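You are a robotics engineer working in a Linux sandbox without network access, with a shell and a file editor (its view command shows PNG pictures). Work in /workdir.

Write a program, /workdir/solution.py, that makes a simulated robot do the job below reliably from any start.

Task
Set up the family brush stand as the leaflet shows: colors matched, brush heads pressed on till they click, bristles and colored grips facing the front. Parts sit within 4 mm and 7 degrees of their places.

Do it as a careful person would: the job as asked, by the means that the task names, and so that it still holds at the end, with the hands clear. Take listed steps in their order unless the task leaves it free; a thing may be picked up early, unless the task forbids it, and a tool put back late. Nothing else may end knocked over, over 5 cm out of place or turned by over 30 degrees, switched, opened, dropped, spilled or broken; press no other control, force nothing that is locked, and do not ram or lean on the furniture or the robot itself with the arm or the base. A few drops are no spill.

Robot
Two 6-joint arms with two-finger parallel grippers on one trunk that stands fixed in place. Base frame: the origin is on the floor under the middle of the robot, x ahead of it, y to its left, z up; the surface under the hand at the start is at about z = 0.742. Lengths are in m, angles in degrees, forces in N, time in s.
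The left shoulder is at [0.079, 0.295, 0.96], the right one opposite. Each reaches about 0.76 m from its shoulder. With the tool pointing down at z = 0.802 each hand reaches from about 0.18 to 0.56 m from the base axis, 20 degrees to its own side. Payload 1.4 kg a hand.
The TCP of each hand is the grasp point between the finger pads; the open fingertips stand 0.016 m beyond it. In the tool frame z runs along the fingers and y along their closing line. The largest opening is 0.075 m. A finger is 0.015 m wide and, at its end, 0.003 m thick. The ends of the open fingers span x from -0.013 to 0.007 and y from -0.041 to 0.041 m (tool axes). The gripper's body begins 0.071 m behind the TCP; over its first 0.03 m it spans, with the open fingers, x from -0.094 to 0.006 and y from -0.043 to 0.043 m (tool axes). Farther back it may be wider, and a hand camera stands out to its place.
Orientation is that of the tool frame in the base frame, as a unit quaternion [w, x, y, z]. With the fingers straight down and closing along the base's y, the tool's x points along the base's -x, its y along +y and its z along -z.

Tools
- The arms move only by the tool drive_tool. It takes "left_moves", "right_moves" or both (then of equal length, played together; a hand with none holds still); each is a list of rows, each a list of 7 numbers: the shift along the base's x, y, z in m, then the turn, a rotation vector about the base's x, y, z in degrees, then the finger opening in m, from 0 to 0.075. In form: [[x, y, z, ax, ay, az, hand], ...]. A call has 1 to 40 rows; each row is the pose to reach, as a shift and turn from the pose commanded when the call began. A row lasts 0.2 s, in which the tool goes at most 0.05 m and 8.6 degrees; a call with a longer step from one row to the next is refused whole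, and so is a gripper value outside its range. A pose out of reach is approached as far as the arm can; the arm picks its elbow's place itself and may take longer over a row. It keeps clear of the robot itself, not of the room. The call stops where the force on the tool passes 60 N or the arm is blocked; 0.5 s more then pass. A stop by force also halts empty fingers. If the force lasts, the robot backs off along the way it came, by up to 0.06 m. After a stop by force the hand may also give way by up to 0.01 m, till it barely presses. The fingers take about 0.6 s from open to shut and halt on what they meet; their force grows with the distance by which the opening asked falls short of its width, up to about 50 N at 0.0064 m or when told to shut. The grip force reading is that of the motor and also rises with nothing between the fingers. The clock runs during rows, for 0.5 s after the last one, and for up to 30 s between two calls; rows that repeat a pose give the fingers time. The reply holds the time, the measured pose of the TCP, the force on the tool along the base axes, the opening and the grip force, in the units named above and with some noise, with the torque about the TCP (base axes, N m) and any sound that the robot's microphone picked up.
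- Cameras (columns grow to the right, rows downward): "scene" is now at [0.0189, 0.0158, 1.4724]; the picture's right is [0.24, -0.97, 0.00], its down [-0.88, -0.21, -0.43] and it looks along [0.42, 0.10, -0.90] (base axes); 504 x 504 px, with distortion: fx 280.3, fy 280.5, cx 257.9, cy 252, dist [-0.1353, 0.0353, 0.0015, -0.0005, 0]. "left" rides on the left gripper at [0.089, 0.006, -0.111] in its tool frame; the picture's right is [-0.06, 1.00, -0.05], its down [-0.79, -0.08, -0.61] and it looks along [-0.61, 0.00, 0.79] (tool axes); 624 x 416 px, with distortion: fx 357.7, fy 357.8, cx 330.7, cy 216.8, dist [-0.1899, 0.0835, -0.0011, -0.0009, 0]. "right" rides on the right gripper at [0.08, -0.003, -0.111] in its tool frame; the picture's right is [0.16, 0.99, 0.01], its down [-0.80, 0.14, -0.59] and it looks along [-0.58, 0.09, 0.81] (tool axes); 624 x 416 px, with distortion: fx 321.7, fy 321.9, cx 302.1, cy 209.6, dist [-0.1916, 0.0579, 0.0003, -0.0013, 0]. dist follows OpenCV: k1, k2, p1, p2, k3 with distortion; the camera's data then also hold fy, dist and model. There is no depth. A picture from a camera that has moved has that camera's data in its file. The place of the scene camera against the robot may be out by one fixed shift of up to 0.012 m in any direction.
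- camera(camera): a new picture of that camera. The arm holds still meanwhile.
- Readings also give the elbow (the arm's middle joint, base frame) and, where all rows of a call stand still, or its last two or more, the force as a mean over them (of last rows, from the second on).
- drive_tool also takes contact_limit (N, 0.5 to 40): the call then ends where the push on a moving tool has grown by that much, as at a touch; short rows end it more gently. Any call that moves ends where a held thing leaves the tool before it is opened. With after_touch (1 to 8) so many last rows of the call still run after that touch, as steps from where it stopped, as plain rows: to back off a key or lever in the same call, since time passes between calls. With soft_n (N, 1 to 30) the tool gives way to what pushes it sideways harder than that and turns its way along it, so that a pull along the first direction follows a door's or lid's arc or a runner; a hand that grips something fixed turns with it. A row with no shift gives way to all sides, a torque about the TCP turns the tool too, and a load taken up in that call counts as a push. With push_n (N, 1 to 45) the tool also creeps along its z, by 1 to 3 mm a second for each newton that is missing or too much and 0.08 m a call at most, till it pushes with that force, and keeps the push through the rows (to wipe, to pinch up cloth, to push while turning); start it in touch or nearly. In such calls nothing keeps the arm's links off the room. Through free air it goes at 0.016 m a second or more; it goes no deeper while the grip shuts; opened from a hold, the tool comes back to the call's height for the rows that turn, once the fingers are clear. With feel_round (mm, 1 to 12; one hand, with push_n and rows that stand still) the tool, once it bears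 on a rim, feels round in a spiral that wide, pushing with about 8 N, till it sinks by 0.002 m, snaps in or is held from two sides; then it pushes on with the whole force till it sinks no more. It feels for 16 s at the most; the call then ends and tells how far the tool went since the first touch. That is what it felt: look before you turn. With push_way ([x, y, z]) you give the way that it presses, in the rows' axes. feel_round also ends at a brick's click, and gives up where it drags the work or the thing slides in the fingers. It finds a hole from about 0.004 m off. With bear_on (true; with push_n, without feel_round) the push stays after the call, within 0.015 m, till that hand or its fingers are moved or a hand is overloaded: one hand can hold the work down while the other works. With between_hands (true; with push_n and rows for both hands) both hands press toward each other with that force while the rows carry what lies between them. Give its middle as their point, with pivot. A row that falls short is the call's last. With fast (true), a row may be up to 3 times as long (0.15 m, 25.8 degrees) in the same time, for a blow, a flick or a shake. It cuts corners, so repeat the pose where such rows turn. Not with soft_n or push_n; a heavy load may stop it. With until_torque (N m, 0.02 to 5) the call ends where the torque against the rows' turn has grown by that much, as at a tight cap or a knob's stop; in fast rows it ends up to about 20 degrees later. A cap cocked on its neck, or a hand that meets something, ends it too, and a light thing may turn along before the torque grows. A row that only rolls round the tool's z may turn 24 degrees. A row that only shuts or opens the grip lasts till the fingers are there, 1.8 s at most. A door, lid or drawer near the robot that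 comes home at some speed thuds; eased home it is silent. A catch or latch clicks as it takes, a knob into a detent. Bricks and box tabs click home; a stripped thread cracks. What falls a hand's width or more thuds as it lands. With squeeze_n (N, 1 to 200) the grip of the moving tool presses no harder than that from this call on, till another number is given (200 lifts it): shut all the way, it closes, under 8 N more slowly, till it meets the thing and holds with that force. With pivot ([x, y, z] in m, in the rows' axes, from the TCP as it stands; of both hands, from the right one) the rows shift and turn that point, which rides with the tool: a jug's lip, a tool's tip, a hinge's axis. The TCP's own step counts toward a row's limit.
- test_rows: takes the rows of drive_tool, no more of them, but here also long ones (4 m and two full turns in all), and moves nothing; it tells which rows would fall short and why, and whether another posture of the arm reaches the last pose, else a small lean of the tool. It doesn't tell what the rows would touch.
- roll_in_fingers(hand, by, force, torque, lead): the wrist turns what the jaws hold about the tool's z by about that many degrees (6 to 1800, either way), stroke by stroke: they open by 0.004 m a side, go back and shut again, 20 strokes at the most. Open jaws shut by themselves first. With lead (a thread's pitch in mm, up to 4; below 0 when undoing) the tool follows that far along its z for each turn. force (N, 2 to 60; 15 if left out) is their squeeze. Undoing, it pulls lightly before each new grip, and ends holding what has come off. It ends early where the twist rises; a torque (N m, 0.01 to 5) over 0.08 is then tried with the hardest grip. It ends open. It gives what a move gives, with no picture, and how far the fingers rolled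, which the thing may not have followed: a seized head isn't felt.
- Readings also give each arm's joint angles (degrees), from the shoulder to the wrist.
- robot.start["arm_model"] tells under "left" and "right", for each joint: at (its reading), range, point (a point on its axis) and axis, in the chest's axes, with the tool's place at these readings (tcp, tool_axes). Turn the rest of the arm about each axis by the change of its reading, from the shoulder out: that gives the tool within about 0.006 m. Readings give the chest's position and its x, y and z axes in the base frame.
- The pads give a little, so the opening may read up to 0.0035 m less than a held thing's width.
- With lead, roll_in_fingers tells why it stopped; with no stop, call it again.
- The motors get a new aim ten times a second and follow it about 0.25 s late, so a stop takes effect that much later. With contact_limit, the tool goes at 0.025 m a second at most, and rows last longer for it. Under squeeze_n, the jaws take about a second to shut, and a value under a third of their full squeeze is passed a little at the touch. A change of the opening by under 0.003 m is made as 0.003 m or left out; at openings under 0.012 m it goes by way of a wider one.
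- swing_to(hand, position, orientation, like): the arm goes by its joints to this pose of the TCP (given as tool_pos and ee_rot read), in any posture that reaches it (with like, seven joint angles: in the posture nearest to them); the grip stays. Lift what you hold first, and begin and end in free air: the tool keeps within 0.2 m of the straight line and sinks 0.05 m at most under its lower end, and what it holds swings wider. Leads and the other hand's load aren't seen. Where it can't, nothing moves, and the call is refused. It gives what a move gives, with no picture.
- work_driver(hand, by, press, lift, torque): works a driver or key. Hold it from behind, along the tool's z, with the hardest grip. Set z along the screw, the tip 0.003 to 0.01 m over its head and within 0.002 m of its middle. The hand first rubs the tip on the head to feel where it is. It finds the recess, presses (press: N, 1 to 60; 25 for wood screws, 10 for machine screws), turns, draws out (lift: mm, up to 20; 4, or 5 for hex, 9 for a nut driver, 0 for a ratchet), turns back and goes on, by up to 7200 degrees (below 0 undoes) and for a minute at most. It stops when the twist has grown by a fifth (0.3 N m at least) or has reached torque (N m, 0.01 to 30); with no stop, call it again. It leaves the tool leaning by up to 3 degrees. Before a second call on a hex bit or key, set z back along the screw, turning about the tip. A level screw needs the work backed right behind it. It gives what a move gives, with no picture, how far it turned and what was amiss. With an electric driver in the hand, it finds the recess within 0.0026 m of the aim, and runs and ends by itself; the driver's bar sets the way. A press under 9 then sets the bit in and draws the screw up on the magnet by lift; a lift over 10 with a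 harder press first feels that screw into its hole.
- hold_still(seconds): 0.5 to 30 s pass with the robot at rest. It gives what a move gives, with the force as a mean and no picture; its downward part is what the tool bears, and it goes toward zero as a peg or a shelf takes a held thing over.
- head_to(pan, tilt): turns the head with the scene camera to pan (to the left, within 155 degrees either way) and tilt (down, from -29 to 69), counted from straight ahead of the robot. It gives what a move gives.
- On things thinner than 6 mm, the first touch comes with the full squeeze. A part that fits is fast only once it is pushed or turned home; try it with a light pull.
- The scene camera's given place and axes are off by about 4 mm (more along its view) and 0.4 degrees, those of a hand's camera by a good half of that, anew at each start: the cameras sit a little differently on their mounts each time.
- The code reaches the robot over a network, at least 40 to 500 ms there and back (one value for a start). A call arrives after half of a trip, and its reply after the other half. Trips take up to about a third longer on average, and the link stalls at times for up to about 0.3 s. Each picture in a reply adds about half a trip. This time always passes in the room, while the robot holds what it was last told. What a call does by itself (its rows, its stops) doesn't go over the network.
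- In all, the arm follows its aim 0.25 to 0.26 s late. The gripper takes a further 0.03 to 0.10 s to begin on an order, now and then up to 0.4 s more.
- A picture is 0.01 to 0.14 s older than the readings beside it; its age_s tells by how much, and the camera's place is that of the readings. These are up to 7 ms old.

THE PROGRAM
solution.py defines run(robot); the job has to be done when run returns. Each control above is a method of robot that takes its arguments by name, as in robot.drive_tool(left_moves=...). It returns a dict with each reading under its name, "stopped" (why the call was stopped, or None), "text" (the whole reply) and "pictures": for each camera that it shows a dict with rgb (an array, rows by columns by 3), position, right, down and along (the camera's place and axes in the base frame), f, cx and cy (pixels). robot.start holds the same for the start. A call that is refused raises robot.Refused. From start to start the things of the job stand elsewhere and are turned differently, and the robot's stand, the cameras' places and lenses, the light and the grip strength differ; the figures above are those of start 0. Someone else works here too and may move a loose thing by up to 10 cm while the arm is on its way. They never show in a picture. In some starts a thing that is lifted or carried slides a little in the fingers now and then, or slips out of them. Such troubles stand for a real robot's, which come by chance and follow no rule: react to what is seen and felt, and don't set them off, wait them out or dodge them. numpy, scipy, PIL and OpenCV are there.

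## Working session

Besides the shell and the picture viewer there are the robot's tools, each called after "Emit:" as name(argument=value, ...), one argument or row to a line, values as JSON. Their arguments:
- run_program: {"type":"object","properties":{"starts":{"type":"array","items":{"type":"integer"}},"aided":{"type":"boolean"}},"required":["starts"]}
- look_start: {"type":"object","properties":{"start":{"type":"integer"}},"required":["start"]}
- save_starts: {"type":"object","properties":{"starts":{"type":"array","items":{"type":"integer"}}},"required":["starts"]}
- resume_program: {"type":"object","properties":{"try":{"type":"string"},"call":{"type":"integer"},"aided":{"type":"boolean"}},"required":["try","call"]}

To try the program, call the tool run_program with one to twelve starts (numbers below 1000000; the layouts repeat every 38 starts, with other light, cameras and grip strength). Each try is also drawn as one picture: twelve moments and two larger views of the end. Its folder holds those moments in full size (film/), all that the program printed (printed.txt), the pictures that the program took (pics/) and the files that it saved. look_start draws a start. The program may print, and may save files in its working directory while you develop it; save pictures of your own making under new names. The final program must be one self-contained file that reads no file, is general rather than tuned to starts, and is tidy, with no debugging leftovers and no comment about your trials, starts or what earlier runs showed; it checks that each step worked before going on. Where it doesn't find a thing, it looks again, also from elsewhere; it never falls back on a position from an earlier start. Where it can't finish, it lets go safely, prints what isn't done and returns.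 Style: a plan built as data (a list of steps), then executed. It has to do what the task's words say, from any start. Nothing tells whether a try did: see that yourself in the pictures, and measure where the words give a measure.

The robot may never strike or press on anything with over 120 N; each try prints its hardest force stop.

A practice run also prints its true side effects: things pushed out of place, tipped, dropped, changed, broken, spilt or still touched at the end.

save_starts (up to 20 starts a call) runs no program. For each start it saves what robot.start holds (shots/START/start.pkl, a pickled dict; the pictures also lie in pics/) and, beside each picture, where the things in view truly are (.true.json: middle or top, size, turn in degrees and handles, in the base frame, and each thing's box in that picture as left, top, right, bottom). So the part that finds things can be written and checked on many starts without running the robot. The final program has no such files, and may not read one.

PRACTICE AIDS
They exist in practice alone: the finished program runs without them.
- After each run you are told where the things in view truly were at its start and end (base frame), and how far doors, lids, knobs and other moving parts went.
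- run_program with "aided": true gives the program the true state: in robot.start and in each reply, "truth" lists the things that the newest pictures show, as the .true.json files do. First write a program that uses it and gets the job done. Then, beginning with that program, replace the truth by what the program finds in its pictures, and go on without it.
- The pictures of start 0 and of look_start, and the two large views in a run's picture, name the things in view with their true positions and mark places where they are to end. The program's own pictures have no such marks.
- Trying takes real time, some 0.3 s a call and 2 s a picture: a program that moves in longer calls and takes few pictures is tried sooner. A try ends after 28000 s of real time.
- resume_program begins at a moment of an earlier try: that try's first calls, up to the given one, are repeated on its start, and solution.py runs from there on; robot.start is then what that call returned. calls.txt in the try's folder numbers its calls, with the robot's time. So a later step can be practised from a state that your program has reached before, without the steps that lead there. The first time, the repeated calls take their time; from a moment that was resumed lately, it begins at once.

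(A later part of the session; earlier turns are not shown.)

```bash
cd /workdir; python3 -c "
import cv2, numpy as np, pickle
ims=[cv2.cvtColor(pickle.load(open(f'shots/{i}/start.pkl','rb'))['pictures']['scene']['rgb'],cv2.COLOR_RGB2BGR) for i in range(38)]
ims=[cv2.putText(im.copy(),str(i),(5,90),0,1,(0,0,255),2)[40:360] for i,im in enumerate(ims)]
ims+= [ims[0]*0]*10
for k in range(2):
    m=np.vstack([np.hstack(ims[9+k*15+r*3:9+k*15+r*3+3]) for r in range(5)])
    cv2.imwrite(f'tmp/mont{k+1}.png',m)
"
cat > tmp/truth.py <<'E'
import json,pickle
def truth(i):
    T={}
    for c in ['scene','left','right']:
        for t in json.load(open(f'/workdir/shots/{i}/pics/000_{c}.true.json'))['things']:
            T[(t['name'],tuple(t.get('centre',t.get('top',[0]))))]=t
    return [T[k] for k in sorted(T)]
if __name__=='__main__':
  for i in range(38):
    L=truth(i)
    s=f'{i}: '
    for t in L:
        if 'size' not in t: s+=f' ??{t}'; continue
        n=t['name'].replace('toothbrush ','').replace('brush ','').replace('family ','').replace('rinsing ','').replace('drip ','').replace('gray ','').replace('yellow ','')
        s+=f"{n}({t['centre'][0]:.2f},{t['centre'][1]:.2f},{t['yaw']:.0f}"+(f",tilt{t['tilt']}" if t['tilt'] else '')+') '
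    print(s)
E
python3 tmp/truth.py
```

```text
0: blue ring(0.46,-0.22,125) blue handle(0.42,0.37,4) head(0.47,-0.26,-103) head(0.48,-0.17,-89) head(0.48,-0.12,-92) head tray(0.40,-0.19,-98) stand(0.48,0.10,-88) floss box(0.35,0.49,-61) saucer(0.33,-0.18,-151) green ring(0.41,-0.22,-144) green handle(0.42,0.31,24) handle tray(0.35,0.37,-84) pink ring(0.42,-0.16,30) pink handle(0.41,0.43,68) leaflet(0.74,0.13,-80) cup(0.31,0.35,98) 
1: blue ring(0.49,-0.09,-52) blue handle(0.52,0.42,-123) head(0.52,-0.23,-109) head(0.54,-0.18,-64) head(0.55,-0.12,-97) head tray(0.47,-0.17,-97) stand(0.56,0.15,-89) floss box(0.42,0.44,-123) saucer(0.43,-0.16,7) green ring(0.49,-0.25,-63) green handle(0.53,0.36,-24) handle tray(0.45,0.41,-81) pink ring(0.48,-0.15,-152) pink handle(0.51,0.47,-59) cup(0.41,0.39,22) 
2: blue ring(0.38,-0.13,-12) blue handle(0.52,0.40,-121) head(0.38,-0.28,-117) head(0.42,-0.22,-152) head(0.43,-0.16,-154) head tray(0.36,-0.21,-99) stand(0.50,0.17,-8) floss box(0.43,0.41,-98) saucer(0.30,-0.23,167) green ring(0.40,-0.34,107) green handle(0.51,0.34,75) handle tray(0.44,0.35,-100) pink ring(0.35,-0.33,26) pink handle(0.50,0.28,111) cup(0.39,0.32,47) 
3: blue ring(0.45,-0.28,-74) blue handle(0.54,0.21,-4) head(0.50,-0.33,-80) head(0.52,-0.39,-93) head(0.53,-0.26,-96) head tray(0.45,-0.33,-98) stand(0.54,-0.04,13) floss box(0.43,0.26,87) saucer(0.36,-0.37,-54) green ring(0.36,-0.45,25) green handle(0.54,0.15,-12) handle tray(0.48,0.22,-98) pink ring(0.46,-0.34,26) pink handle(0.55,0.27,0) cup(0.45,0.16,-145) 
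4: blue ring(0.51,-0.17,54) blue handle(0.53,0.41,11) head(0.53,-0.15,-65) head(0.56,-0.24,-87) head(0.58,-0.28,-81) head tray(0.50,-0.23,-81) stand(0.56,0.08,160) floss box(0.55,0.48,-72) saucer(0.44,-0.24,-136) green ring(0.47,-0.29,88) green handle(0.52,0.35,-19) handle tray(0.46,0.36,-97) pink ring(0.42,-0.30,20) pink handle(0.51,0.29,33) cup(0.40,0.32,9) 
5: blue ring(0.38,-0.13,139) blue handle(0.36,0.33,-179) head(0.42,-0.21,-68) head(0.43,-0.12,-87) head(0.44,-0.26,-89) head tray(0.37,-0.19,-87) stand(0.41,0.08,128) floss box(0.22,0.49,17) saucer(0.32,-0.17,-99) green ring(0.36,-0.20,-52) green handle(0.34,0.39,79) handle tray(0.28,0.37,-75) pink ring(0.47,-0.31,-94) pink handle(0.33,0.45,-156) leaflet(0.70,0.15,-67) cup(0.24,0.34,173) 
6: blue ring(0.38,-0.19,71) blue handle(0.40,0.47,107) head(0.42,-0.23,-98) head(0.42,-0.19,-97) head(0.43,-0.11,-75) head tray(0.36,-0.18,-97) stand(0.44,0.12,-63) floss box(0.26,0.42,91) saucer(0.32,-0.15,-31) green ring(0.34,-0.25,91) green handle(0.41,0.36,30) handle tray(0.34,0.41,-82) pink ring(0.36,-0.11,-67) pink handle(0.41,0.41,-91) cup(0.29,0.35,-4) 
7: blue ring(0.36,-0.16,-4) blue handle(0.42,0.33,86) head(0.40,-0.27,-96) head(0.40,-0.21,-96) head(0.41,-0.15,-96) head tray(0.34,-0.21,-96) stand(0.45,0.06,174) floss box(0.47,0.47,-174) saucer(0.31,-0.21,96) green ring(0.35,-0.34,-16) green handle(0.41,0.28,165) handle tray(0.36,0.35,-101) pink ring(0.25,-0.32,-98) pink handle(0.43,0.39,-47) leaflet(0.73,0.01,-96) cup(0.29,0.32,-37) 
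8: blue ring(0.45,-0.22,14) blue handle(0.53,0.31,-37) head(0.52,-0.10,-86) head(0.53,-0.16,-134) head(0.53,-0.22,-86) head tray(0.46,-0.17,-86) stand(0.53,0.13,-23) floss box(0.38,0.38,12) saucer(0.39,-0.18,-103) green ring(0.48,-0.09,-37) green handle(0.53,0.43,163) handle tray(0.46,0.37,-91) pink ring(0.44,-0.30,3) pink handle(0.53,0.37,63) cup(0.41,0.31,84) 
9: blue ring(0.43,-0.17,94) blue handle(0.51,0.32,41) head(0.47,-0.28,-45) head(0.48,-0.21,-96) head(0.48,-0.15,-96) head tray(0.41,-0.21,-96) stand(0.48,0.05,-9) floss box(0.42,0.39,-110) saucer(0.34,-0.21,-173) green ring(0.36,-0.26,-159) green handle(0.51,0.38,-46) handle tray(0.44,0.32,-90) pink ring(0.46,-0.34,143) pink handle(0.51,0.26,162) cup(0.41,0.27,70) 
10:  ??{'name': 'blue pajama top', 'centre': [0.647, 0.54, 0.776], 'corners': [[0.55, 0.49, 0.748], [0.701, 0.445, 0.756], [0.746, 0.553, 0.808], [0.569, 0.643, 0.749]], 'top_z': 0.847, 'own_corners': [[0.671, 0.551, 0.759], [0.648, 0.559, 0.748], [0.582, 0.625, 0.748], [0.678, 0.442, 0.762]], 'lies_open': 0.22, 'neck': [0.596, 0.52, 0.748], 'box': [533, 211, 633, 304]}blue ring(0.52,-0.23,28) blue handle(0.46,0.23,-65) head(0.57,-0.23,-93) head tray(0.48,-0.29,-99) stand(0.49,0.03,167) floss box(0.43,0.34,-154) saucer(0.41,-0.28,143) green ring(0.48,-0.41,174) green handle(0.49,0.35,77) handle tray(0.41,0.30,-100) pink ring(0.43,-0.42,-101) pink handle(0.47,0.29,153) cup(0.35,0.28,-149) 
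11: blue ring(0.38,-0.30,40) blue handle(0.38,0.35,111) head(0.42,-0.17,-89) head(0.42,-0.23,-89) head(0.44,-0.28,-89) head tray(0.36,-0.23,-89) stand(0.41,0.08,-71) floss box(0.26,0.40,-125) saucer(0.31,-0.25,-86) green ring(0.38,-0.15,150) green handle(0.38,0.41,113) handle tray(0.32,0.35,-91) pink ring(0.28,-0.36,120) pink handle(0.38,0.29,179) leaflet(0.71,0.09,-90) cup(0.26,0.32,-117) 
12: blue ring(0.46,-0.15,6) blue handle(0.54,0.32,109) head(0.47,-0.27,-148) head(0.51,-0.21,-121) head(0.54,-0.15,-132) head tray(0.45,-0.17,-113) stand(0.54,0.10,177) floss box(0.43,0.53,77) saucer(0.36,-0.19,116) green ring(0.38,-0.13,-20) green handle(0.56,0.43,-94) handle tray(0.49,0.39,-101) pink ring(0.49,-0.09,14) pink handle(0.55,0.38,-139) cup(0.45,0.37,-26) 
13: blue ring(0.46,-0.22,-54) blue handle(0.54,0.38,-150) head(0.54,-0.26,-86) head(0.54,-0.32,-86) head(0.56,-0.18,-86) head tray(0.48,-0.26,-86) stand(0.56,0.02,-135) floss box(0.46,0.34,15) saucer(0.55,-0.40,-93) green ring(0.45,-0.32,110) green handle(0.56,0.26,-74) handle tray(0.49,0.31,-78) pink ring(0.48,-0.33,23) pink handle(0.55,0.32,-30) cup(0.45,0.27,-27) 
14: blue ring(0.45,-0.10,-53) blue handle(0.43,0.36,-165) head(0.48,-0.21,-57) head(0.48,-0.25,-83) head(0.49,-0.13,-88) head tray(0.43,-0.19,-88) stand(0.50,0.11,-17) floss box(0.48,0.50,66) saucer(0.37,-0.24,-54) green ring(0.41,-0.32,135) green handle(0.43,0.42,60) handle tray(0.37,0.35,-82) pink ring(0.46,-0.19,-63) pink handle(0.44,0.30,-130) cup(0.35,0.29,158) 
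15: blue ring(0.31,-0.20,103) blue handle(0.47,0.42,86) head(0.45,-0.19,-65) head(0.46,-0.09,-85) head(0.46,-0.15,-53) head tray(0.40,-0.16,-85) stand(0.47,0.16,-170) floss box(0.34,0.40,121) saucer(0.47,-0.30,-82) green ring(0.39,-0.11,93) green handle(0.45,0.48,123) handle tray(0.41,0.40,-71) pink ring(0.38,-0.17,91) cup(0.37,0.33,92) 
16: blue ring(0.32,-0.17,49) blue handle(0.45,0.41,-118) head(0.40,-0.18,-83) head(0.42,-0.22,-145) head(0.43,-0.28,-74) head tray(0.35,-0.21,-93) stand(0.41,0.07,31) floss box(0.30,0.42,161) saucer(0.29,-0.23,151) green ring(0.36,-0.18,73) green handle(0.44,0.36,-58) handle tray(0.38,0.37,-99) pink ring(0.41,-0.35,72) pink handle(0.43,0.30,70) cup(0.35,0.32,-54) 
17: blue ring(0.45,-0.30,25) blue handle(0.54,0.32,139) head(0.50,-0.24,-109) head(0.51,-0.16,-60) head(0.52,-0.30,-92) head tray(0.46,-0.23,-92) stand(0.52,0.05,17) floss box(0.46,0.39,-154) saucer(0.42,-0.24,128) green ring(0.52,-0.36,91) green handle(0.55,0.38,-47) handle tray(0.48,0.34,-103) pink ring(0.46,-0.19,-128) cup(0.42,0.32,63) 
18:  ??{'name': 'blue pajama top', 'centre': [0.591, 0.731, 0.766], 'corners': [[0.498, 0.675, 0.738], [0.652, 0.64, 0.746], [0.69, 0.751, 0.797], [0.507, 0.829, 0.738]], 'top_z': 0.837, 'own_corners': [[0.615, 0.743, 0.749], [0.592, 0.75, 0.738], [0.522, 0.812, 0.738], [0.629, 0.635, 0.752]], 'lies_open': 0.22, 'neck': [0.543, 0.708, 0.738]}blue ring(0.41,-0.18,-124) blue handle(0.47,0.48,-46) head(0.47,-0.16,-104) head(0.49,-0.04,-104) head(0.51,-0.12,-107) head tray(0.44,-0.10,-93) stand(0.48,0.23,31) floss box(0.34,0.50,-162) saucer(0.36,-0.10,45) green ring(0.43,-0.10,142) green handle(0.46,0.36,-162) handle tray(0.40,0.42,-96) pink ring(0.42,-0.06,-173) pink handle(0.46,0.42,42) cup(0.37,0.38,28) 
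19: blue ring(0.51,-0.23,-112) blue handle(0.51,0.26,-40) head(0.53,-0.16,-90) head(0.54,-0.21,-78) head(0.54,-0.29,-68) head tray(0.48,-0.22,-78) stand(0.54,0.07,-18) floss box(0.41,0.37,-29) saucer(0.42,-0.27,135) green ring(0.45,-0.16,110) green handle(0.51,0.38,-115) handle tray(0.45,0.32,-92) pink ring(0.47,-0.22,173) pink handle(0.51,0.32,-72) cup(0.42,0.27,111) 
20: blue ring(0.51,-0.27,-145) blue handle(0.53,0.41,143) head(0.51,-0.16,-88) head(0.54,-0.21,-115) head(0.55,-0.28,-98) head tray(0.48,-0.21,-84) stand(0.50,0.10,149) floss box(0.46,0.39,2) saucer(0.43,-0.29,-98) green ring(0.47,-0.17,4) green handle(0.52,0.29,-94) handle tray(0.46,0.36,-93) pink ring(0.49,-0.22,64) pink handle(0.52,0.35,-162) cup(0.41,0.32,64) 
21: blue ring(0.40,-0.21,-149) blue handle(0.40,0.37,141) head(0.45,-0.32,-64) head(0.47,-0.19,-98) head(0.48,-0.25,-108) head tray(0.40,-0.28,-83) stand(0.46,-0.03,-46) floss box(0.31,0.34,-26) saucer(0.33,-0.30,46) green ring(0.33,-0.35,136) green handle(0.44,0.26,-62) handle tray(0.36,0.29,-69) pink ring(0.37,-0.41,171) pink handle(0.42,0.32,27) leaflet(0.74,0.02,-87) cup(0.34,0.26,-34) 
22: blue ring(0.48,-0.19,-15) blue handle(0.51,0.32,22) head(0.51,-0.21,-81) head(0.52,-0.32,-128) head(0.52,-0.26,-90) head tray(0.46,-0.26,-90) stand(0.50,0.01,-81) floss box(0.46,0.31,18) saucer(0.38,-0.33,-51) green ring(0.52,-0.39,157) green handle(0.52,0.26,69) handle tray(0.45,0.32,-88) pink ring(0.48,-0.27,68) pink handle(0.51,0.38,-31) cup(0.40,0.30,27) 
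23: blue ring(0.39,-0.16,-39) blue handle(0.42,0.28,-112) head(0.45,-0.26,-90) head(0.46,-0.13,-85) head(0.47,-0.19,-85) head tray(0.40,-0.20,-85) stand(0.43,0.06,28) floss box(0.42,0.51,-79) saucer(0.35,-0.25,-19) green ring(0.38,-0.32,-126) green handle(0.44,0.40,114) handle tray(0.37,0.35,-96) pink ring(0.44,-0.32,27) pink handle(0.43,0.34,40) leaflet(0.74,0.12,-87) cup(0.30,0.32,135) 
24: blue ring(0.39,-0.03,38) blue handle(0.42,0.41,142) head(0.44,-0.09,-101) head(0.47,-0.12,-86) head(0.48,-0.00,-100) head tray(0.40,-0.09,-84) stand(0.42,0.19,158) floss box(0.37,0.53,-150) saucer(0.35,-0.11,118) green ring(0.34,-0.17,-128) green handle(0.42,0.47,-61) handle tray(0.35,0.47,-94) pink ring(0.50,-0.20,-156) pink handle(0.42,0.53,51) cup(0.31,0.43,-83) 
25: blue ring(0.50,-0.16,-31) blue handle(0.53,0.42,-147) head(0.52,-0.28,-101) head(0.55,-0.21,-71) head(0.55,-0.14,-128) head tray(0.48,-0.19,-106) stand(0.53,0.08,-130) floss box(0.38,0.38,1) saucer(0.41,-0.15,83) green ring(0.46,-0.21,88) green handle(0.54,0.30,-29) handle tray(0.47,0.35,-85) pink ring(0.44,-0.26,108) pink handle(0.53,0.36,174) cup(0.42,0.32,-81) 
26: blue ring(0.40,-0.21,-99) blue handle(0.48,0.31,62) head(0.48,-0.20,-89) head(0.48,-0.32,-89) head(0.48,-0.26,-89) head tray(0.42,-0.26,-89) stand(0.47,0.02,-30) floss box(0.42,0.33,-37) saucer(0.34,-0.27,-44) green ring(0.35,-0.37,153) green handle(0.47,0.25,10) handle tray(0.42,0.32,-102) pink ring(0.42,-0.28,-135) pink handle(0.49,0.36,5) cup(0.35,0.29,-79) 
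27: blue ring(0.32,-0.24,170) blue handle(0.49,0.38,66) head(0.40,-0.25,-87) head(0.41,-0.20,-121) head(0.41,-0.15,-78) head tray(0.36,-0.20,-95) stand(0.46,0.07,161) floss box(0.35,0.39,167) saucer(0.29,-0.18,-149) green ring(0.35,-0.15,154) green handle(0.47,0.26,-15) handle tray(0.42,0.33,-98) pink ring(0.41,-0.34,44) pink handle(0.48,0.32,91) cup(0.38,0.31,64) 
28: blue ring(0.46,-0.18,-22) blue handle(0.56,0.35,-114) head(0.53,-0.18,-109) head(0.55,-0.29,-59) head tray(0.47,-0.25,-85) stand(0.52,0.06,174) floss box(0.56,0.44,-61) saucer(0.42,-0.26,-89) green ring(0.41,-0.33,-117) green handle(0.55,0.29,-92) handle tray(0.48,0.31,-104) pink ring(0.48,-0.31,119) pink handle(0.53,0.23,116) cup(0.42,0.27,134) 
29:  ??{'name': 'blue pajama top', 'centre': [0.637, 0.551, 0.779], 'corners': [[0.535, 0.514, 0.751], [0.679, 0.449, 0.759], [0.737, 0.551, 0.81], [0.574, 0.663, 0.751]], 'top_z': 0.85, 'own_corners': [[0.663, 0.558, 0.761], [0.641, 0.569, 0.751], [0.585, 0.644, 0.751], [0.655, 0.449, 0.765]], 'lies_open': 0.22, 'neck': [0.585, 0.537, 0.751], 'box': [581, 287, 644, 383]}blue ring(0.26,-0.31,106) blue handle(0.51,0.22,62) head(0.38,-0.34,-115) head(0.42,-0.28,-73) head(0.44,-0.20,-91) head tray(0.36,-0.26,-105) stand(0.45,0.01,-32) floss box(0.46,0.44,-57) saucer(0.33,-0.21,104) green ring(0.40,-0.21,-35) green handle(0.52,0.28,123) handle tray(0.45,0.29,-100) pink ring(0.33,-0.32,15) pink handle(0.53,0.34,-20) cup(0.41,0.24,88) 
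30: blue ring(0.27,-0.34,18) blue handle(0.42,0.29,-10) head(0.39,-0.33,-95) head(0.40,-0.27,-95) head(0.40,-0.21,-95) head tray(0.34,-0.26,-95) stand(0.43,0.03,112) floss box(0.34,0.33,111) saucer(0.27,-0.26,-180) green ring(0.36,-0.20,50) green handle(0.42,0.35,-146) handle tray(0.35,0.30,-92) pink ring(0.40,-0.40,-76) pink handle(0.42,0.23,128) cup(0.30,0.27,-142) 
31: blue ring(0.34,-0.23,-35) blue handle(0.36,0.47,7) head(0.41,-0.16,-78) head(0.42,-0.25,-96) head(0.43,-0.10,-81) head tray(0.37,-0.19,-79) stand(0.41,0.06,19) floss box(0.23,0.46,-95) saucer(0.32,-0.18,-118) green ring(0.34,-0.13,81) green handle(0.38,0.35,-140) handle tray(0.31,0.40,-79) pink ring(0.44,-0.27,41) pink handle(0.37,0.41,166) cup(0.28,0.37,4) 
32: blue ring(0.37,-0.24,-73) blue handle(0.49,0.40,-56) head(0.51,-0.25,-68) head(0.53,-0.18,-97) head(0.54,-0.12,-97) head tray(0.47,-0.17,-97) stand(0.52,0.11,-108) floss box(0.55,0.54,-3) saucer(0.46,-0.17,73) green ring(0.49,-0.12,-27) green handle(0.51,0.46,-144) handle tray(0.43,0.42,-106) pink ring(0.42,-0.25,137) pink handle(0.48,0.34,-125) cup(0.37,0.40,137) 
33: blue ring(0.44,-0.17,11) blue handle(0.53,0.31,-112) head(0.50,-0.27,-74) head(0.51,-0.30,-95) head(0.52,-0.18,-49) head tray(0.45,-0.24,-95) stand(0.53,0.01,-2) floss box(0.45,0.33,-99) saucer(0.41,-0.23,-93) green ring(0.40,-0.30,-170) green handle(0.53,0.25,136) handle tray(0.47,0.31,-91) pink ring(0.49,-0.38,173) pink handle(0.53,0.37,41) cup(0.41,0.29,-109) 
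34: blue ring(0.36,-0.27,-78) blue handle(0.41,0.35,22) head(0.45,-0.25,-88) head(0.45,-0.31,-88) head(0.45,-0.21,-91) head tray(0.38,-0.26,-88) stand(0.43,0.01,-47) floss box(0.33,0.36,-39) saucer(0.32,-0.22,-36) green ring(0.35,-0.38,144) green handle(0.40,0.29,121) handle tray(0.34,0.30,-94) pink ring(0.39,-0.19,-14) pink handle(0.40,0.23,-116) cup(0.31,0.27,8) 
35: blue ring(0.49,-0.07,-112) blue handle(0.51,0.35,-38) head(0.55,-0.09,-116) head(0.55,-0.20,-97) head(0.55,-0.14,-97) head tray(0.49,-0.13,-97) stand(0.57,0.12,1) floss box(0.39,0.50,102) saucer(0.48,-0.17,-102) green ring(0.44,-0.26,141) green handle(0.53,0.47,-33) handle tray(0.45,0.42,-97) pink ring(0.53,-0.26,-136) pink handle(0.52,0.41,7) cup(0.43,0.38,179) 
36: blue ring(0.43,-0.33,-103) blue handle(0.50,0.24,153) head(0.54,-0.31,-97) head(0.55,-0.27,-100) head(0.56,-0.21,-100) head tray(0.48,-0.25,-100) stand(0.55,0.03,57) floss box(0.46,0.43,158) saucer(0.43,-0.26,-84) green ring(0.49,-0.21,-21) green handle(0.49,0.36,172) handle tray(0.43,0.29,-89) pink ring(0.38,-0.31,137) cup(0.37,0.26,-42) 
37: blue ring(0.45,-0.34,-65) blue handle(0.61,0.26,50) head(0.52,-0.41,-90) head(0.52,-0.35,-57) head(0.52,-0.29,-66) head tray(0.45,-0.35,-90) stand(0.56,-0.06,-97) floss box(0.49,0.27,149) saucer(0.40,-0.33,-115) green ring(0.54,-0.44,79) green handle(0.62,0.20,-28) handle tray(0.54,0.24,-76) pink ring(0.46,-0.28,-94) pink handle(0.59,0.32,87) cup(0.53,0.19,137) 
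```

View /workdir/tmp/mont1.png

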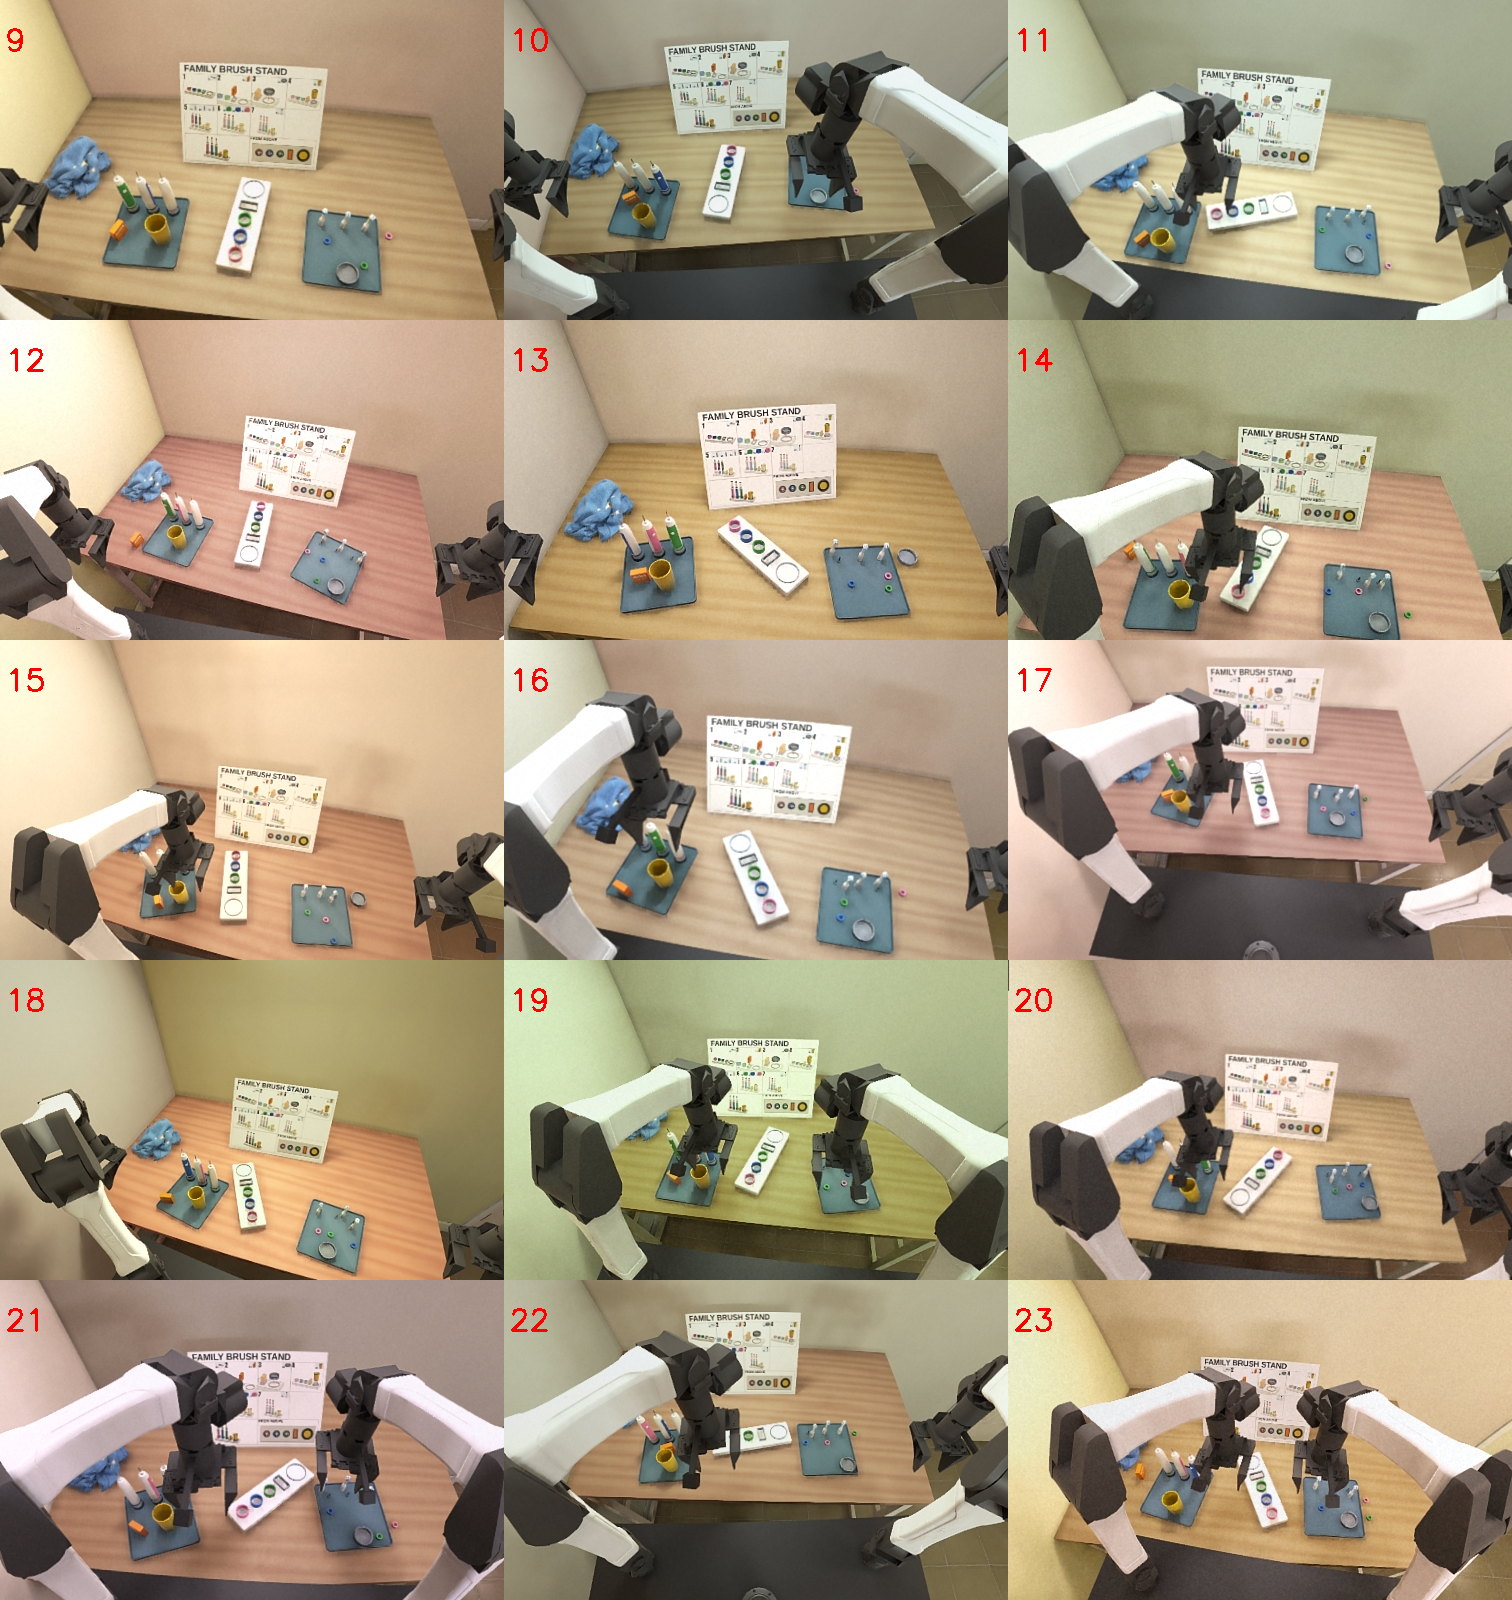

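View /workdir/tmp/mont2.png

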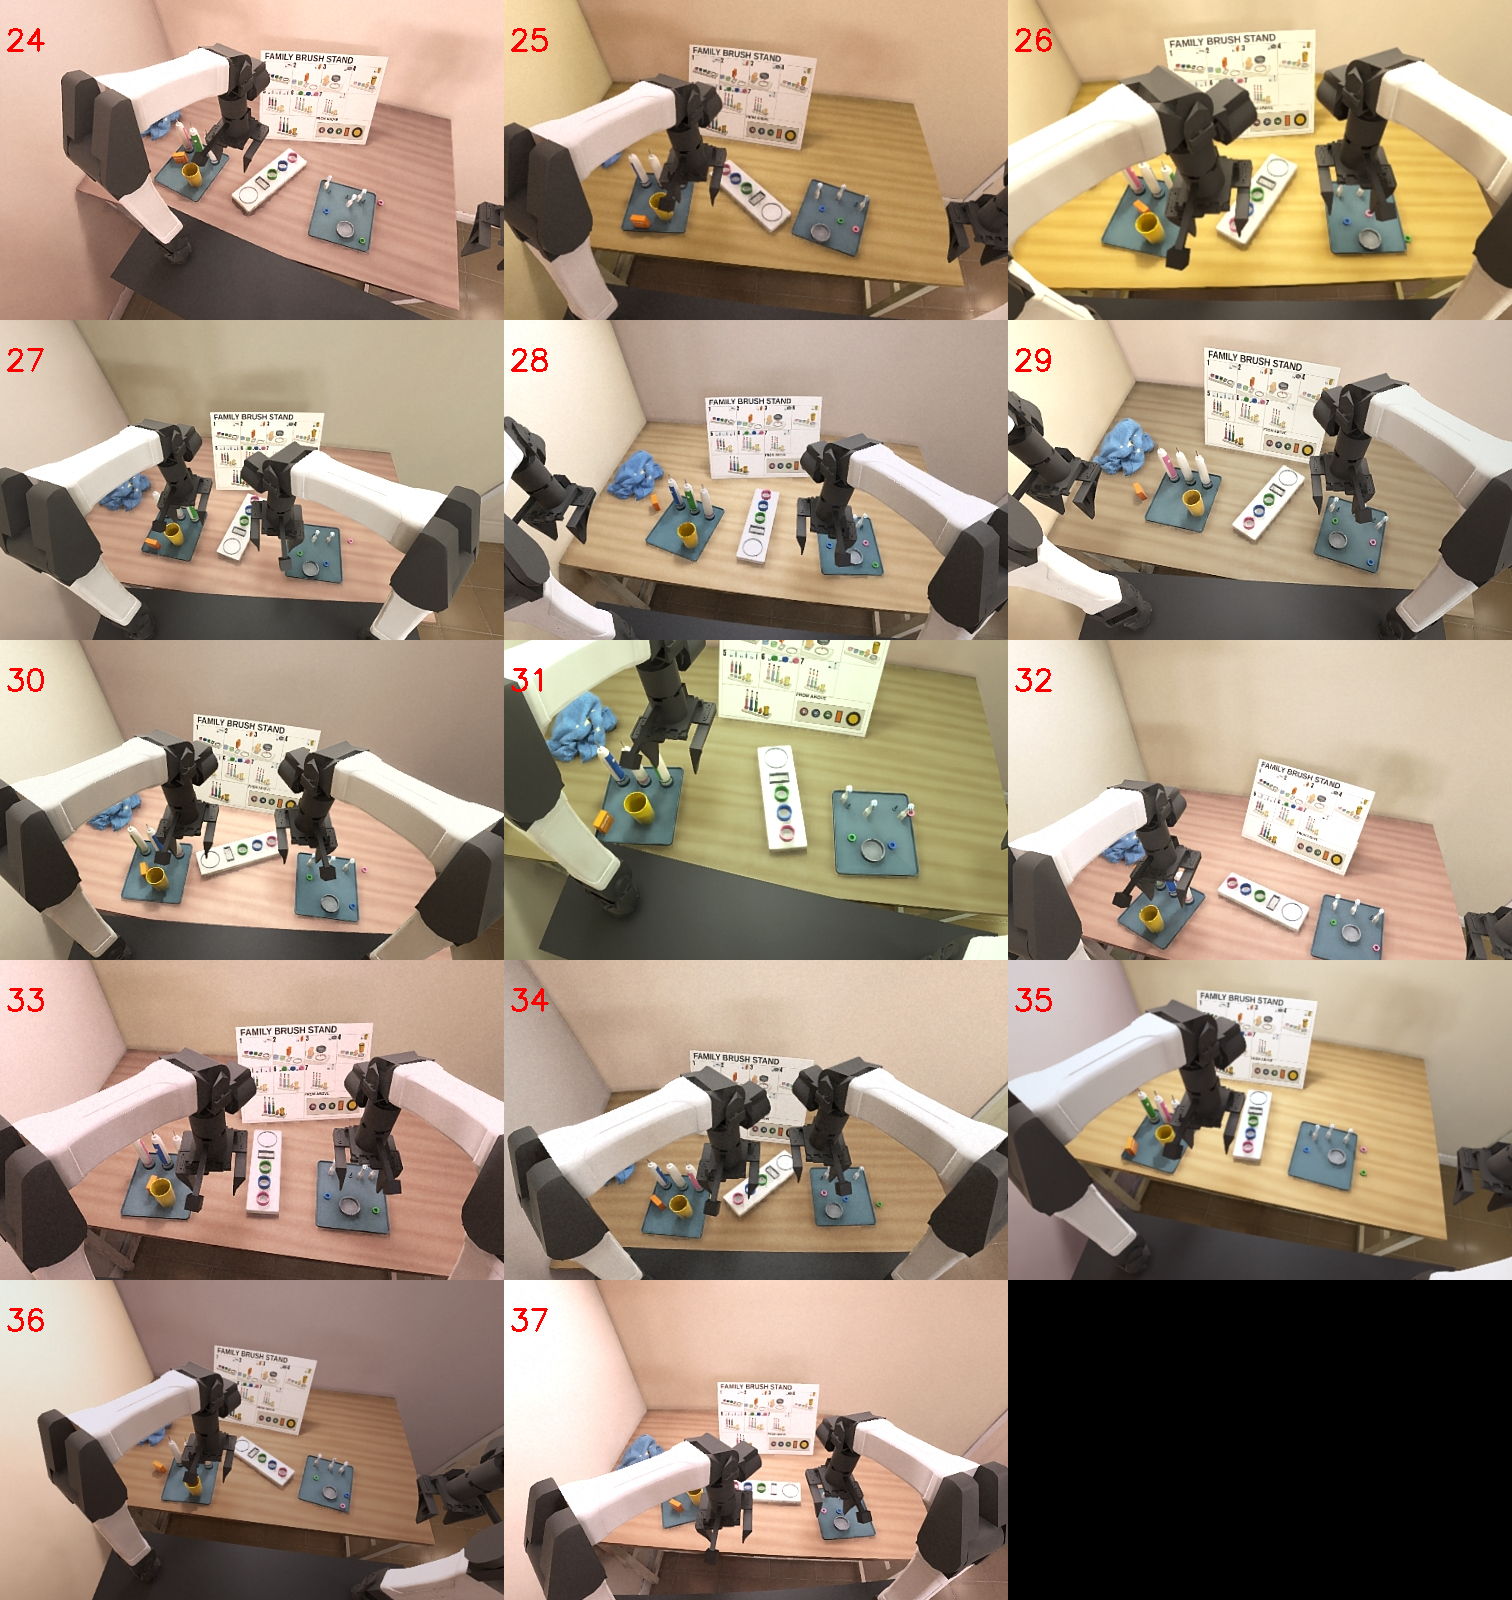

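```bash
cd /workdir; cat > tmp/base.py <<'E'
import numpy as np, cv2, pickle, time
from scipy.spatial.transform import Rotation as Rot
np.set_printoptions(precision=4, suppress=True, linewidth=200)
DOWN=np.diag([-1.,1.,-1.])
def q2R(q): return Rot.from_quat([q[1],q[2],q[3],q[0]]).as_matrix()
def Rz(a): return Rot.from_euler('z',a,degrees=True).as_matrix()
def Ry(a): return Rot.from_euler('y',a,degrees=True).as_matrix()
def Rx(a): return Rot.from_euler('x',a,degrees=True).as_matrix()
def ori(yaw=0,pitch=0): return Rz(yaw)@Ry(-pitch)@DOWN
LOG=[]
class Arm:
    def __init__(s,robot,side):
        s.r=robot; s.side=side; s.last=robot.start
        s.p=np.array(robot.start[side+'_tool_pos']); s.R=q2R(robot.start[side+'_ee_rot']); s.g=min(0.075,robot.start[side+'_finger_gap'])
    def pos(s): return np.array(s.last[s.side+'_tool_pos'])
    def rot(s): return q2R(s.last[s.side+'_ee_rot'])
    def go(s,p=None,R=None,g=None,step=0.03,astep=7,hold=0,quiet=False,**kw):
        p=s.p if p is None else np.array(p,float); R=s.R if R is None else R; g=s.g if g is None else g
        d=p-s.p; rv=Rot.from_matrix(R@s.R.T).as_rotvec(degrees=True)
        n=int(max(1,np.ceil(np.linalg.norm(d)/step),np.ceil(np.linalg.norm(rv)/astep)))
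        rows=[[*(d*k/n),*(rv*k/n),g] for k in range(1,n+1)]
        rows+=[rows[-1]]*hold
        rows=[[float(v) for v in r] for r in rows]
        out=s.r.drive_tool(**{s.side+'_moves':rows},**kw)
        s.p=p; s.R=R; s.g=g; s.last=out
        if not quiet: print(s.side,'cmd',p,'err',(s.pos()-p)*1000,'rerr',Rot.from_matrix(s.rot()@R.T).as_rotvec(degrees=True).round(1),'F',out[s.side+'_force'],'gap',out[s.side+'_finger_gap'],'J',out[s.side+'_joint angles'],'stop',out['stopped'],'pics',list(out.get('pictures',{})))
        return out
    def shot(s,cam=None):
        out=s.r.camera(camera=cam or s.side); s.last=out; LOG.append(out); return out
def dump(name='log.pkl'): pickle.dump(LOG,open(name,'wb'))
E
cat tmp/base.py > solution.py; cat >> solution.py <<'E'
def run(robot):
    L=Arm(robot,'left'); Rr=Arm(robot,'right')
    o=L.go([0.33,0.15,1.05]); print(o['text']); print(o.keys())
    o=L.go([0.52,0.13,1.0],ori(10,25)); o=L.shot(); print(o['text']); print(o.keys())
    for y in (0.26,0.17,0.08,0.0):
        for x,z in ((0.64,1.0),(0.60,0.92)):
            L.go([x-(y-0.13)*0.17,y,z],ori(10,35)); L.shot()
    L.go([0.4,0.13,1.0],ori(0,0)); L.shot()
    o=robot.head_to(pan=5,tilt=50); print(o['text'],o.get('pictures',{}).keys())
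    o=robot.test_rows(left_moves=[[0.3,0,0,0,0,0,0.075],[0.2,0,0,0,0,0,0.075],[0.15,0,0,0,0,0,0.075]]); print(o)
    dump()
E
```

```text
(no output)
```

Emit:
run_program(
  starts=[0],
  aided=true,
)

```text
start 0: the program ran to its end; ended at 26 s after 23 calls; force stops 0; side effects: none; picture: runs/004_start0/film.png
truly, at the start (base frame, m): family brush stand middle [0.48, 0.104, 0.763], turned -88.0 degrees; pink toothbrush handle middle [0.41, 0.433, 0.83], turned 68.0 degrees; pink ring middle [0.416, -0.157, 0.75], turned 30.0 degrees; blue toothbrush handle middle [0.417, 0.373, 0.83], turned 4.0 degrees; blue ring middle [0.455, -0.221, 0.75], turned 125.0 degrees; green toothbrush handle middle [0.423, 0.314, 0.83], turned 24.0 degrees; green ring middle [0.41, -0.222, 0.75], turned -144.0 degrees; floss box middle [0.35, 0.494, 0.765], turned -61.0 degrees; gray drip saucer middle [0.332, -0.185, 0.753], turned -151.0 degrees; yellow rinsing cup middle [0.312, 0.346, 0.786], turned 98.0 degrees; brush head middle [0.478, -0.116, 0.783], turned -92.0 degrees; brush head middle [0.476, -0.174, 0.783], turned -89.0 degrees; brush head middle [0.469, -0.257, 0.783], turned -103.0 degrees; handle tray middle [0.352, 0.366, 0.75], turned -84.0 degrees; brush head tray middle [0.399, -0.187, 0.754], turned -98.0 degrees; toothbrush leaflet middle [0.739, 0.13, 0.874], turned -80.0 degrees
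truly, at the end (base frame, m): family brush stand middle [0.48, 0.104, 0.763], turned -88.0 degrees; pink toothbrush handle middle [0.41, 0.433, 0.83], turned 68.0 degrees; pink ring middle [0.416, -0.157, 0.75], turned 30.0 degrees; blue toothbrush handle middle [0.417, 0.373, 0.83], turned 4.0 degrees; blue ring middle [0.455, -0.221, 0.75], turned 125.0 degrees; green toothbrush handle middle [0.423, 0.314, 0.83], turned 24.0 degrees; green ring middle [0.41, -0.222, 0.75], turned -144.0 degrees; floss box middle [0.35, 0.494, 0.765], turned -61.0 degrees; gray drip saucer middle [0.332, -0.185, 0.753], turned -151.0 degrees; yellow rinsing cup middle [0.312, 0.346, 0.786], turned 98.0 degrees; brush head middle [0.478, -0.116, 0.783], turned -92.0 degrees; brush head middle [0.476, -0.174, 0.783], turned -89.0 degrees; brush head middle [0.469, -0.257, 0.783], turned -103.0 degrees; handle tray middle [0.352, 0.366, 0.75], turned -84.0 degrees; brush head tray middle [0.399, -0.187, 0.754], turned -98.0 degrees; toothbrush leaflet middle [0.739, 0.13, 0.874], turned -80.0 degrees
 1: joint 4 at its end (1 is at the shoulder); short by 0.15 m and 0.0 degrees; another posture of the arm reaches the last pose)', 'truth': [{'name': 'family brush stand', 'centre': [0.48, 0.104, 0.763], 'size': [0.29, 0.09, 0.042], 'yaw': -88.0, 'tilt': 0, 'foot_top_z': [0.742, 0.784]}, {'name': 'pink toothbrush handle', 'centre': [0.41, 0.433, 0.83], 'size': [0.028, 0.028, 0.168], 'yaw': 68.0, 'tilt': 0, 'foot_top_z': [0.746, 0.914]}, {'name': 'pink ring', 'centre': [0.416, -0.157, 0.75], 'size': [0.018, 0.018, 0.008], 'yaw': 30.0, 'tilt': 0, 'foot_top_z': [0.746, 0.754]}, {'name': 'blue toothbrush handle', 'centre': [0.417, 0.373, 0.83], 'size': [0.028, 0.028, 0.168], 'yaw': 4.0, 'tilt':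 0, 'foot_top_z': [0.746, 0.914]}, {'name': 'blue ring', 'centre': [0.455, -0.221, 0.75], 'size': [0.018, 0.018, 0.008], 'yaw': 125.0, 'tilt': 0, 'foot_top_z': [0.746, 0.754]}, {'name': 'green toothbrush handle', 'centre': [0.423, 0.314, 0.83], 'size': [0.028, 0.028, 0.168], 'yaw': 24.0, 'tilt': 0, 'foot_top_z': [0.746, 0.914]}, {'name': 'green ring', 'centre': [0.41, -0.222, 0.75], 'size': [0.018, 0.018, 0.008], 'yaw': -144.0, 'tilt': 0, 'foot_top_z': [0.746, 0.754]}, {'name': 'floss box', 'centre': [0.35, 0.494, 0.765], 'size': [0.018, 0.044, 0.046], 'yaw': -61.0, 'tilt': 0, 'foot_top_z': [0.742, 0.788]}, {'name': 'gray drip saucer', 'centre': [0.332, -0.185, 0.753], 'size': [0.056, 0.056, 0.015], 'yaw': -151.0, 'tilt': 0, 'foot_top_z': [0.746, 0.761]}, {'name': 'yellow rinsing cup', 'centre': [0.312, 0.346, 0.786], 'size': [0.055, 0.054, 0.08], 'yaw': 98.0, 'tilt': 0, 'foot_top_z': [0.746, 0.826]}, {'name': 'brush head', 'centre': [0.478, -0.116, 0.783], 'size': [0.014, 0.017, 0.074], 'yaw': -92.0, 'tilt': 0, 'foot_top_z': [0.746, 0.819]}, {'name': 'brush head', 'centre': [0.476, -0.174, 0.783], 'size': [0.014, 0.017, 0.074], 'yaw': -89.0, 'tilt': 0, 'foot_top_z': [0.746, 0.819]}, {'name': 'brush head', 'centre': [0.469, -0.257, 0.783], 'size': [0.014, 0.017, 0.074], 'yaw': -103.0, 'tilt': 0, 'foot_top_z': [0.746, 0.819]}, {'name': 'handle tray', 'centre': [0.352, 0.366, 0.75], 'size': [0.2, 0.22, 0.016], 'yaw': -84.0, 'tilt': 0, 'foot_top_z': [0.742, 0.758]}, {'name': 'brush head tray', 'centre': [0.399, -0.187, 0.754], 'size': [0.2, 0.22, 0.024], 'yaw': -98.0, 'tilt': 0, 'foot_top_z': [0.742, 0.766]}, {'name': 'toothbrush leaflet', 'centre': [0.739, 0.13, 0.874], 'size': [0.42, 0.193, 0.265], 'yaw': -80.0, 'tilt': 0, 'foot_top_z': [0.742, 1.007]}], 'pictures': {}}
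```

```bash
cd /workdir; ls -R runs/004_start0 | head -100; cut -c1-900 runs/004_start0/printed.txt; cat runs/004_start0/calls.txt | cut -c1-200 | head -30
```

```text
runs/004_start0:
calls.txt
film
film.png
log.pkl
pics
printed.txt
solution.py

runs/004_start0/film:
00_0s.png
01_0s.png
02_6s.png
03_6s.png
04_12s.png
05_12s.png
06_19s.png
07_19s.png
08_24s.png
09_24s.png
10_26s.png
11_26s.png

runs/004_start0/pics:
000_left.json
000_left.png
000_right.json
000_right.png
000_scene.json
000_scene.png
003_left.json
003_left.png
006_left.json
006_left.png
008_left.json
008_left.png
010_left.json
010_left.png
013_left.json
013_left.png
015_left.json
015_left.png
017_left.json
017_left.png
020_left.json
020_left.png
022_left.json
022_left.png
025_left.json
025_left.png
left cmd [0.33 0.15 1.05] err [  2.7  21.9 -25.6] rerr [-0.9 -1.7 -0.9] F [-2.2, 0.2, -2.1] gap 0.0751 J [22.3, 14.5, 0.0, 77.7, 85.8, 90.3, 21.2] stop None pics []
time_s: 1.3
left_tool_pos: [0.3327, 0.1719, 1.0244]
left_ee_rot: [0.017, 0.01, 1.0, -0.005]
left_force: [-2.2, 0.2, -2.1]
left_ft_torque: [0.04, -0.02, -0.05]
left_finger_gap: 0.0751
left_finger_force: 0.0
left_joint angles: [22.3, 14.5, 0.0, 77.7, 85.8, 90.3, 21.2]
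left_elbow: [0.14, 0.2668, 1.2161]
left hand out of reach, approached as far as the arm can: row 3 (row 3: joint 4 at its end (1 is at the shoulder); short by 0.005 m and 0.0 degrees)
right_tool_pos: [0.2857, -0.4251, 0.9953]
right_ee_rot: [-0.01, 0.005, 1.0, -0.004]
right_force: [0.4, 0.0, -0.7]
right_ft_torque: [0.05, 0.0, 0.03]
right_finger_gap: 0.0751
right_finger_force: 0.0
right_joint angles: [-24.5, 6.3, 0.0, 94.7, 79.8, 90.8, -24.0]
right_elbow: [0.104, -0.3198, 1.2219]
left joints allow a turn about the tool's z of: [150.0, -100.0]
chest position: [0.0002, 0.0, 0.96]
chest axes: [[1.0, 0.0, 0.0], [0.0, 1.0, 0.0], [0.0, 0.0, 1.0]]
head pan, tilt: [13.7, 64.6]
dict_keys(['stopped', 'text', 'time_s', 'left_tool_pos', 'left_ee_rot', 'left_force', 'left_ft_torque', 'left_finger_gap', 'left_finger_force', 'left_joint angles', 'left_elbow', 'left hand out of reach, approached as far as the arm can', 'right_tool_pos', 'right_ee_rot', 'right_force', 'right_ft_torque', 'right_finger_gap', 'right_finger_force', 'right_joint angles', 'right_elbow', "left joints allow a turn about the tool's z of", 'chest position', 'chest axes', 'head pan, tilt', 'truth', 'pictures'])
left cmd [0.52 0.13 1.  ] err [-12.8  19.5 -24.6] rerr [-0.3  1.8 -1.5] F [-1.9, 0.7, -1.3] gap 0.0751 J [20.1, 35.8, 0.0, 58.7, 64.9, 100.9, 26.7] stop None pics []
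taken
dict_keys(['stopped', 'text', 'taken', 'truth', 'pictures'])
left cmd [0.6179 0.26   1.    ] err [ -9.7  21.9 -20.8] rerr [0.1 0.4 1.1] F [-3.3, 0.3, -1.2] gap 0.0751 J [3.5, 44.3, 0.0, 47.2, 54.8, 98.4, 12.0] stop None pics []
left cmd [0.5779 0.26   0.92  ] err [-13.2  24.5 -42.1] rerr [0.3 4.3 0.3] F [2.7, 0.0, -1.6] gap 0.0751 J [3.4, 36.9, 0.0, 81.5, 31.7, 97.9, 11.4] stop None pics []
left cmd [0.6332 0.17   1.    ] err [  6.9  25.8 -11.5] rerr [-1.4 -4.6 -0.9] F [-1.6, -0.2, 0.8] gap 0.0751 J [12.1, 59.6, 0.0, 18.4, 64.1, 101.6, 17.9] stop None pics []
left cmd [0.5932 0.17   0.92  ] err [-14.6  30.4 -43. ] rerr [ 0.4  3.8 -0.6] F [2.9, 0.4, -0.2] gap 0.0751 J [13.2, 43.0, 0.0, 71.4, 36.7, 102.4, 19.1] stop None pics []
left cmd [0.6485 0.08   1.    ] err [-19.   55.3 -45.5] rerr [-1.3 -2.7 -0.9] F [-2.0, 0.3, -0.2] gap 0.0751 J [18.7, 63.2, 0.0, 18.3, 63.7, 105.2, 23.7] stop None pics []
left cmd [0.6085 0.08   0.92  ] err [-35.6  62.5 -71.7] rerr [ 0.9  3.8 -0.6] F [2.4, -0.5, -0.5] gap 0.0751 J [20.0, 47.9, 0.0, 69.3, 35.4, 106.0, 25.0] stop None pics []
left cmd [0.6621 0.     1.    ] err [-41.5  87.5 -77.7] rerr [-1.3 -2.1 -0.6] F [-2.0, 0.7, -0.3] gap 0.0751 J [23.7, 66.9, 0.0, 18.4, 62.0, 107.9, 28.3] stop None pics []
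left cmd [0.6221 0.     0.92  ] err [ -57.8   94.3 -102.4] rerr [ 1.3  3.6 -0.7] F [2.5, -1.1, -1.2] gap 0.0751 J [25.7, 53.0, 0.0, 66.9, 34.0, 108.9, 30.0] stop None pics []
left cmd [0.4  0.13 1.  ] err [-38.8  86.2 -92.1] rerr [ 0.7 -1.8  1. ] F [1.5, -1.1, 0.5] gap 0.0751 J [14.0, 18.5, 0.0, 99.2, 60.7, 91.1, 15.0] stop None pics []
time_s: 25.8
left_tool_pos: [0.3562, 0.2174, 0.9086]
left_ee_rot: [0.004, 0.0, 1.0, 0.004]
left_force: [1.5, -1.9, 1.2]
left_ft_torque: [0.04, -0.05, 0.03]
left_finger_gap: 0.0751
left_finger_force: 0.0
left_joint angles: [13.9, 18.4, 0.0, 99.4, 61.8, 90.5, 13.9]
left_elbow: [0.16, 0.275, 1.21]
right_tool_pos: [0.2857, -0.4251, 0.9953]
right_ee_rot: [-0.01, 0.005, 1.0, -0.004]
right_force: [0.2, 0.6, 0.3]
right_ft_torque: [-0.01, 0.0, -0.03]
right_finger_gap: 0.0751
right_finger_force: 0.1
right_joint angles: [-24.5, 6.3, 0.0, 94.7, 79.8, 90.8, -24.0]
right_elbow: [0.104, -0.3198, 1.2219]
chest position: [0.0002, 0.0, 0.96]
chest axes: [[1.0, 0.0, 0.0], [0.0, 1.0, 0.0], [0.0, 0.0, 1.0]]
head pan, tilt: [5.0, 50.1] dict_keys([])
{'stopped': None, 'text': 'left hand would fall short: row 1, 2 (row 1: joint 4 at its end (1 is at the shoulder); short by 0.15 m and 0.0 degrees; another posture of the arm reaches the last pose)', 'left hand would fall short': 'row 1, 2 (row 1: joint 4 at its end (1 is at the shoulder); short by 0.15 m and 0.0 degrees; another posture of the arm reaches the last pose)', 'truth': [{'name': 'family brush stand', 'centre': [0.48, 0.104, 0.763], 'size': [0.29, 0.09, 0.042], 'yaw': -88.0, 'tilt': 0, 'foot_top_z': [0.742, 0.784]}, {'name': 'pink toothbrush handle', 'centre': [0.41, 0.433, 0.83], 'size': [0.028, 0.028, 0.168], 'yaw': 68.0, 'tilt': 0, 'foot_top_z': [0.746, 0.914]}, {'name': 'pink ring', 'centre': [0.416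, -0.157, 0.75], 'size': [0.018, 0.018, 0.008], 'yaw': 30.0, 'tilt': 0, 'foot_top_z': [0.746, 0.754]}, {'name': 'blue toothbrush handle', 'centre': [0.417, 0.373, 0.83], 'size'
1 1.3 s drive_tool
2 3.6 s drive_tool
3 3.9 s camera
4 6.1 s drive_tool
5 6.5 s camera
6 8.1 s drive_tool
7 8.4 s camera
8 10.4 s drive_tool
9 10.7 s camera
10 12.4 s drive_tool
11 12.7 s camera
12 14.5 s drive_tool
13 14.8 s camera
14 16.5 s drive_tool
15 16.8 s camera
16 18.6 s drive_tool
17 19.0 s camera
18 20.6 s drive_tool
19 21.0 s camera
20 23.8 s drive_tool
21 24.1 s camera
22 25.8 s head_to
23 26.2 s test_rows
```

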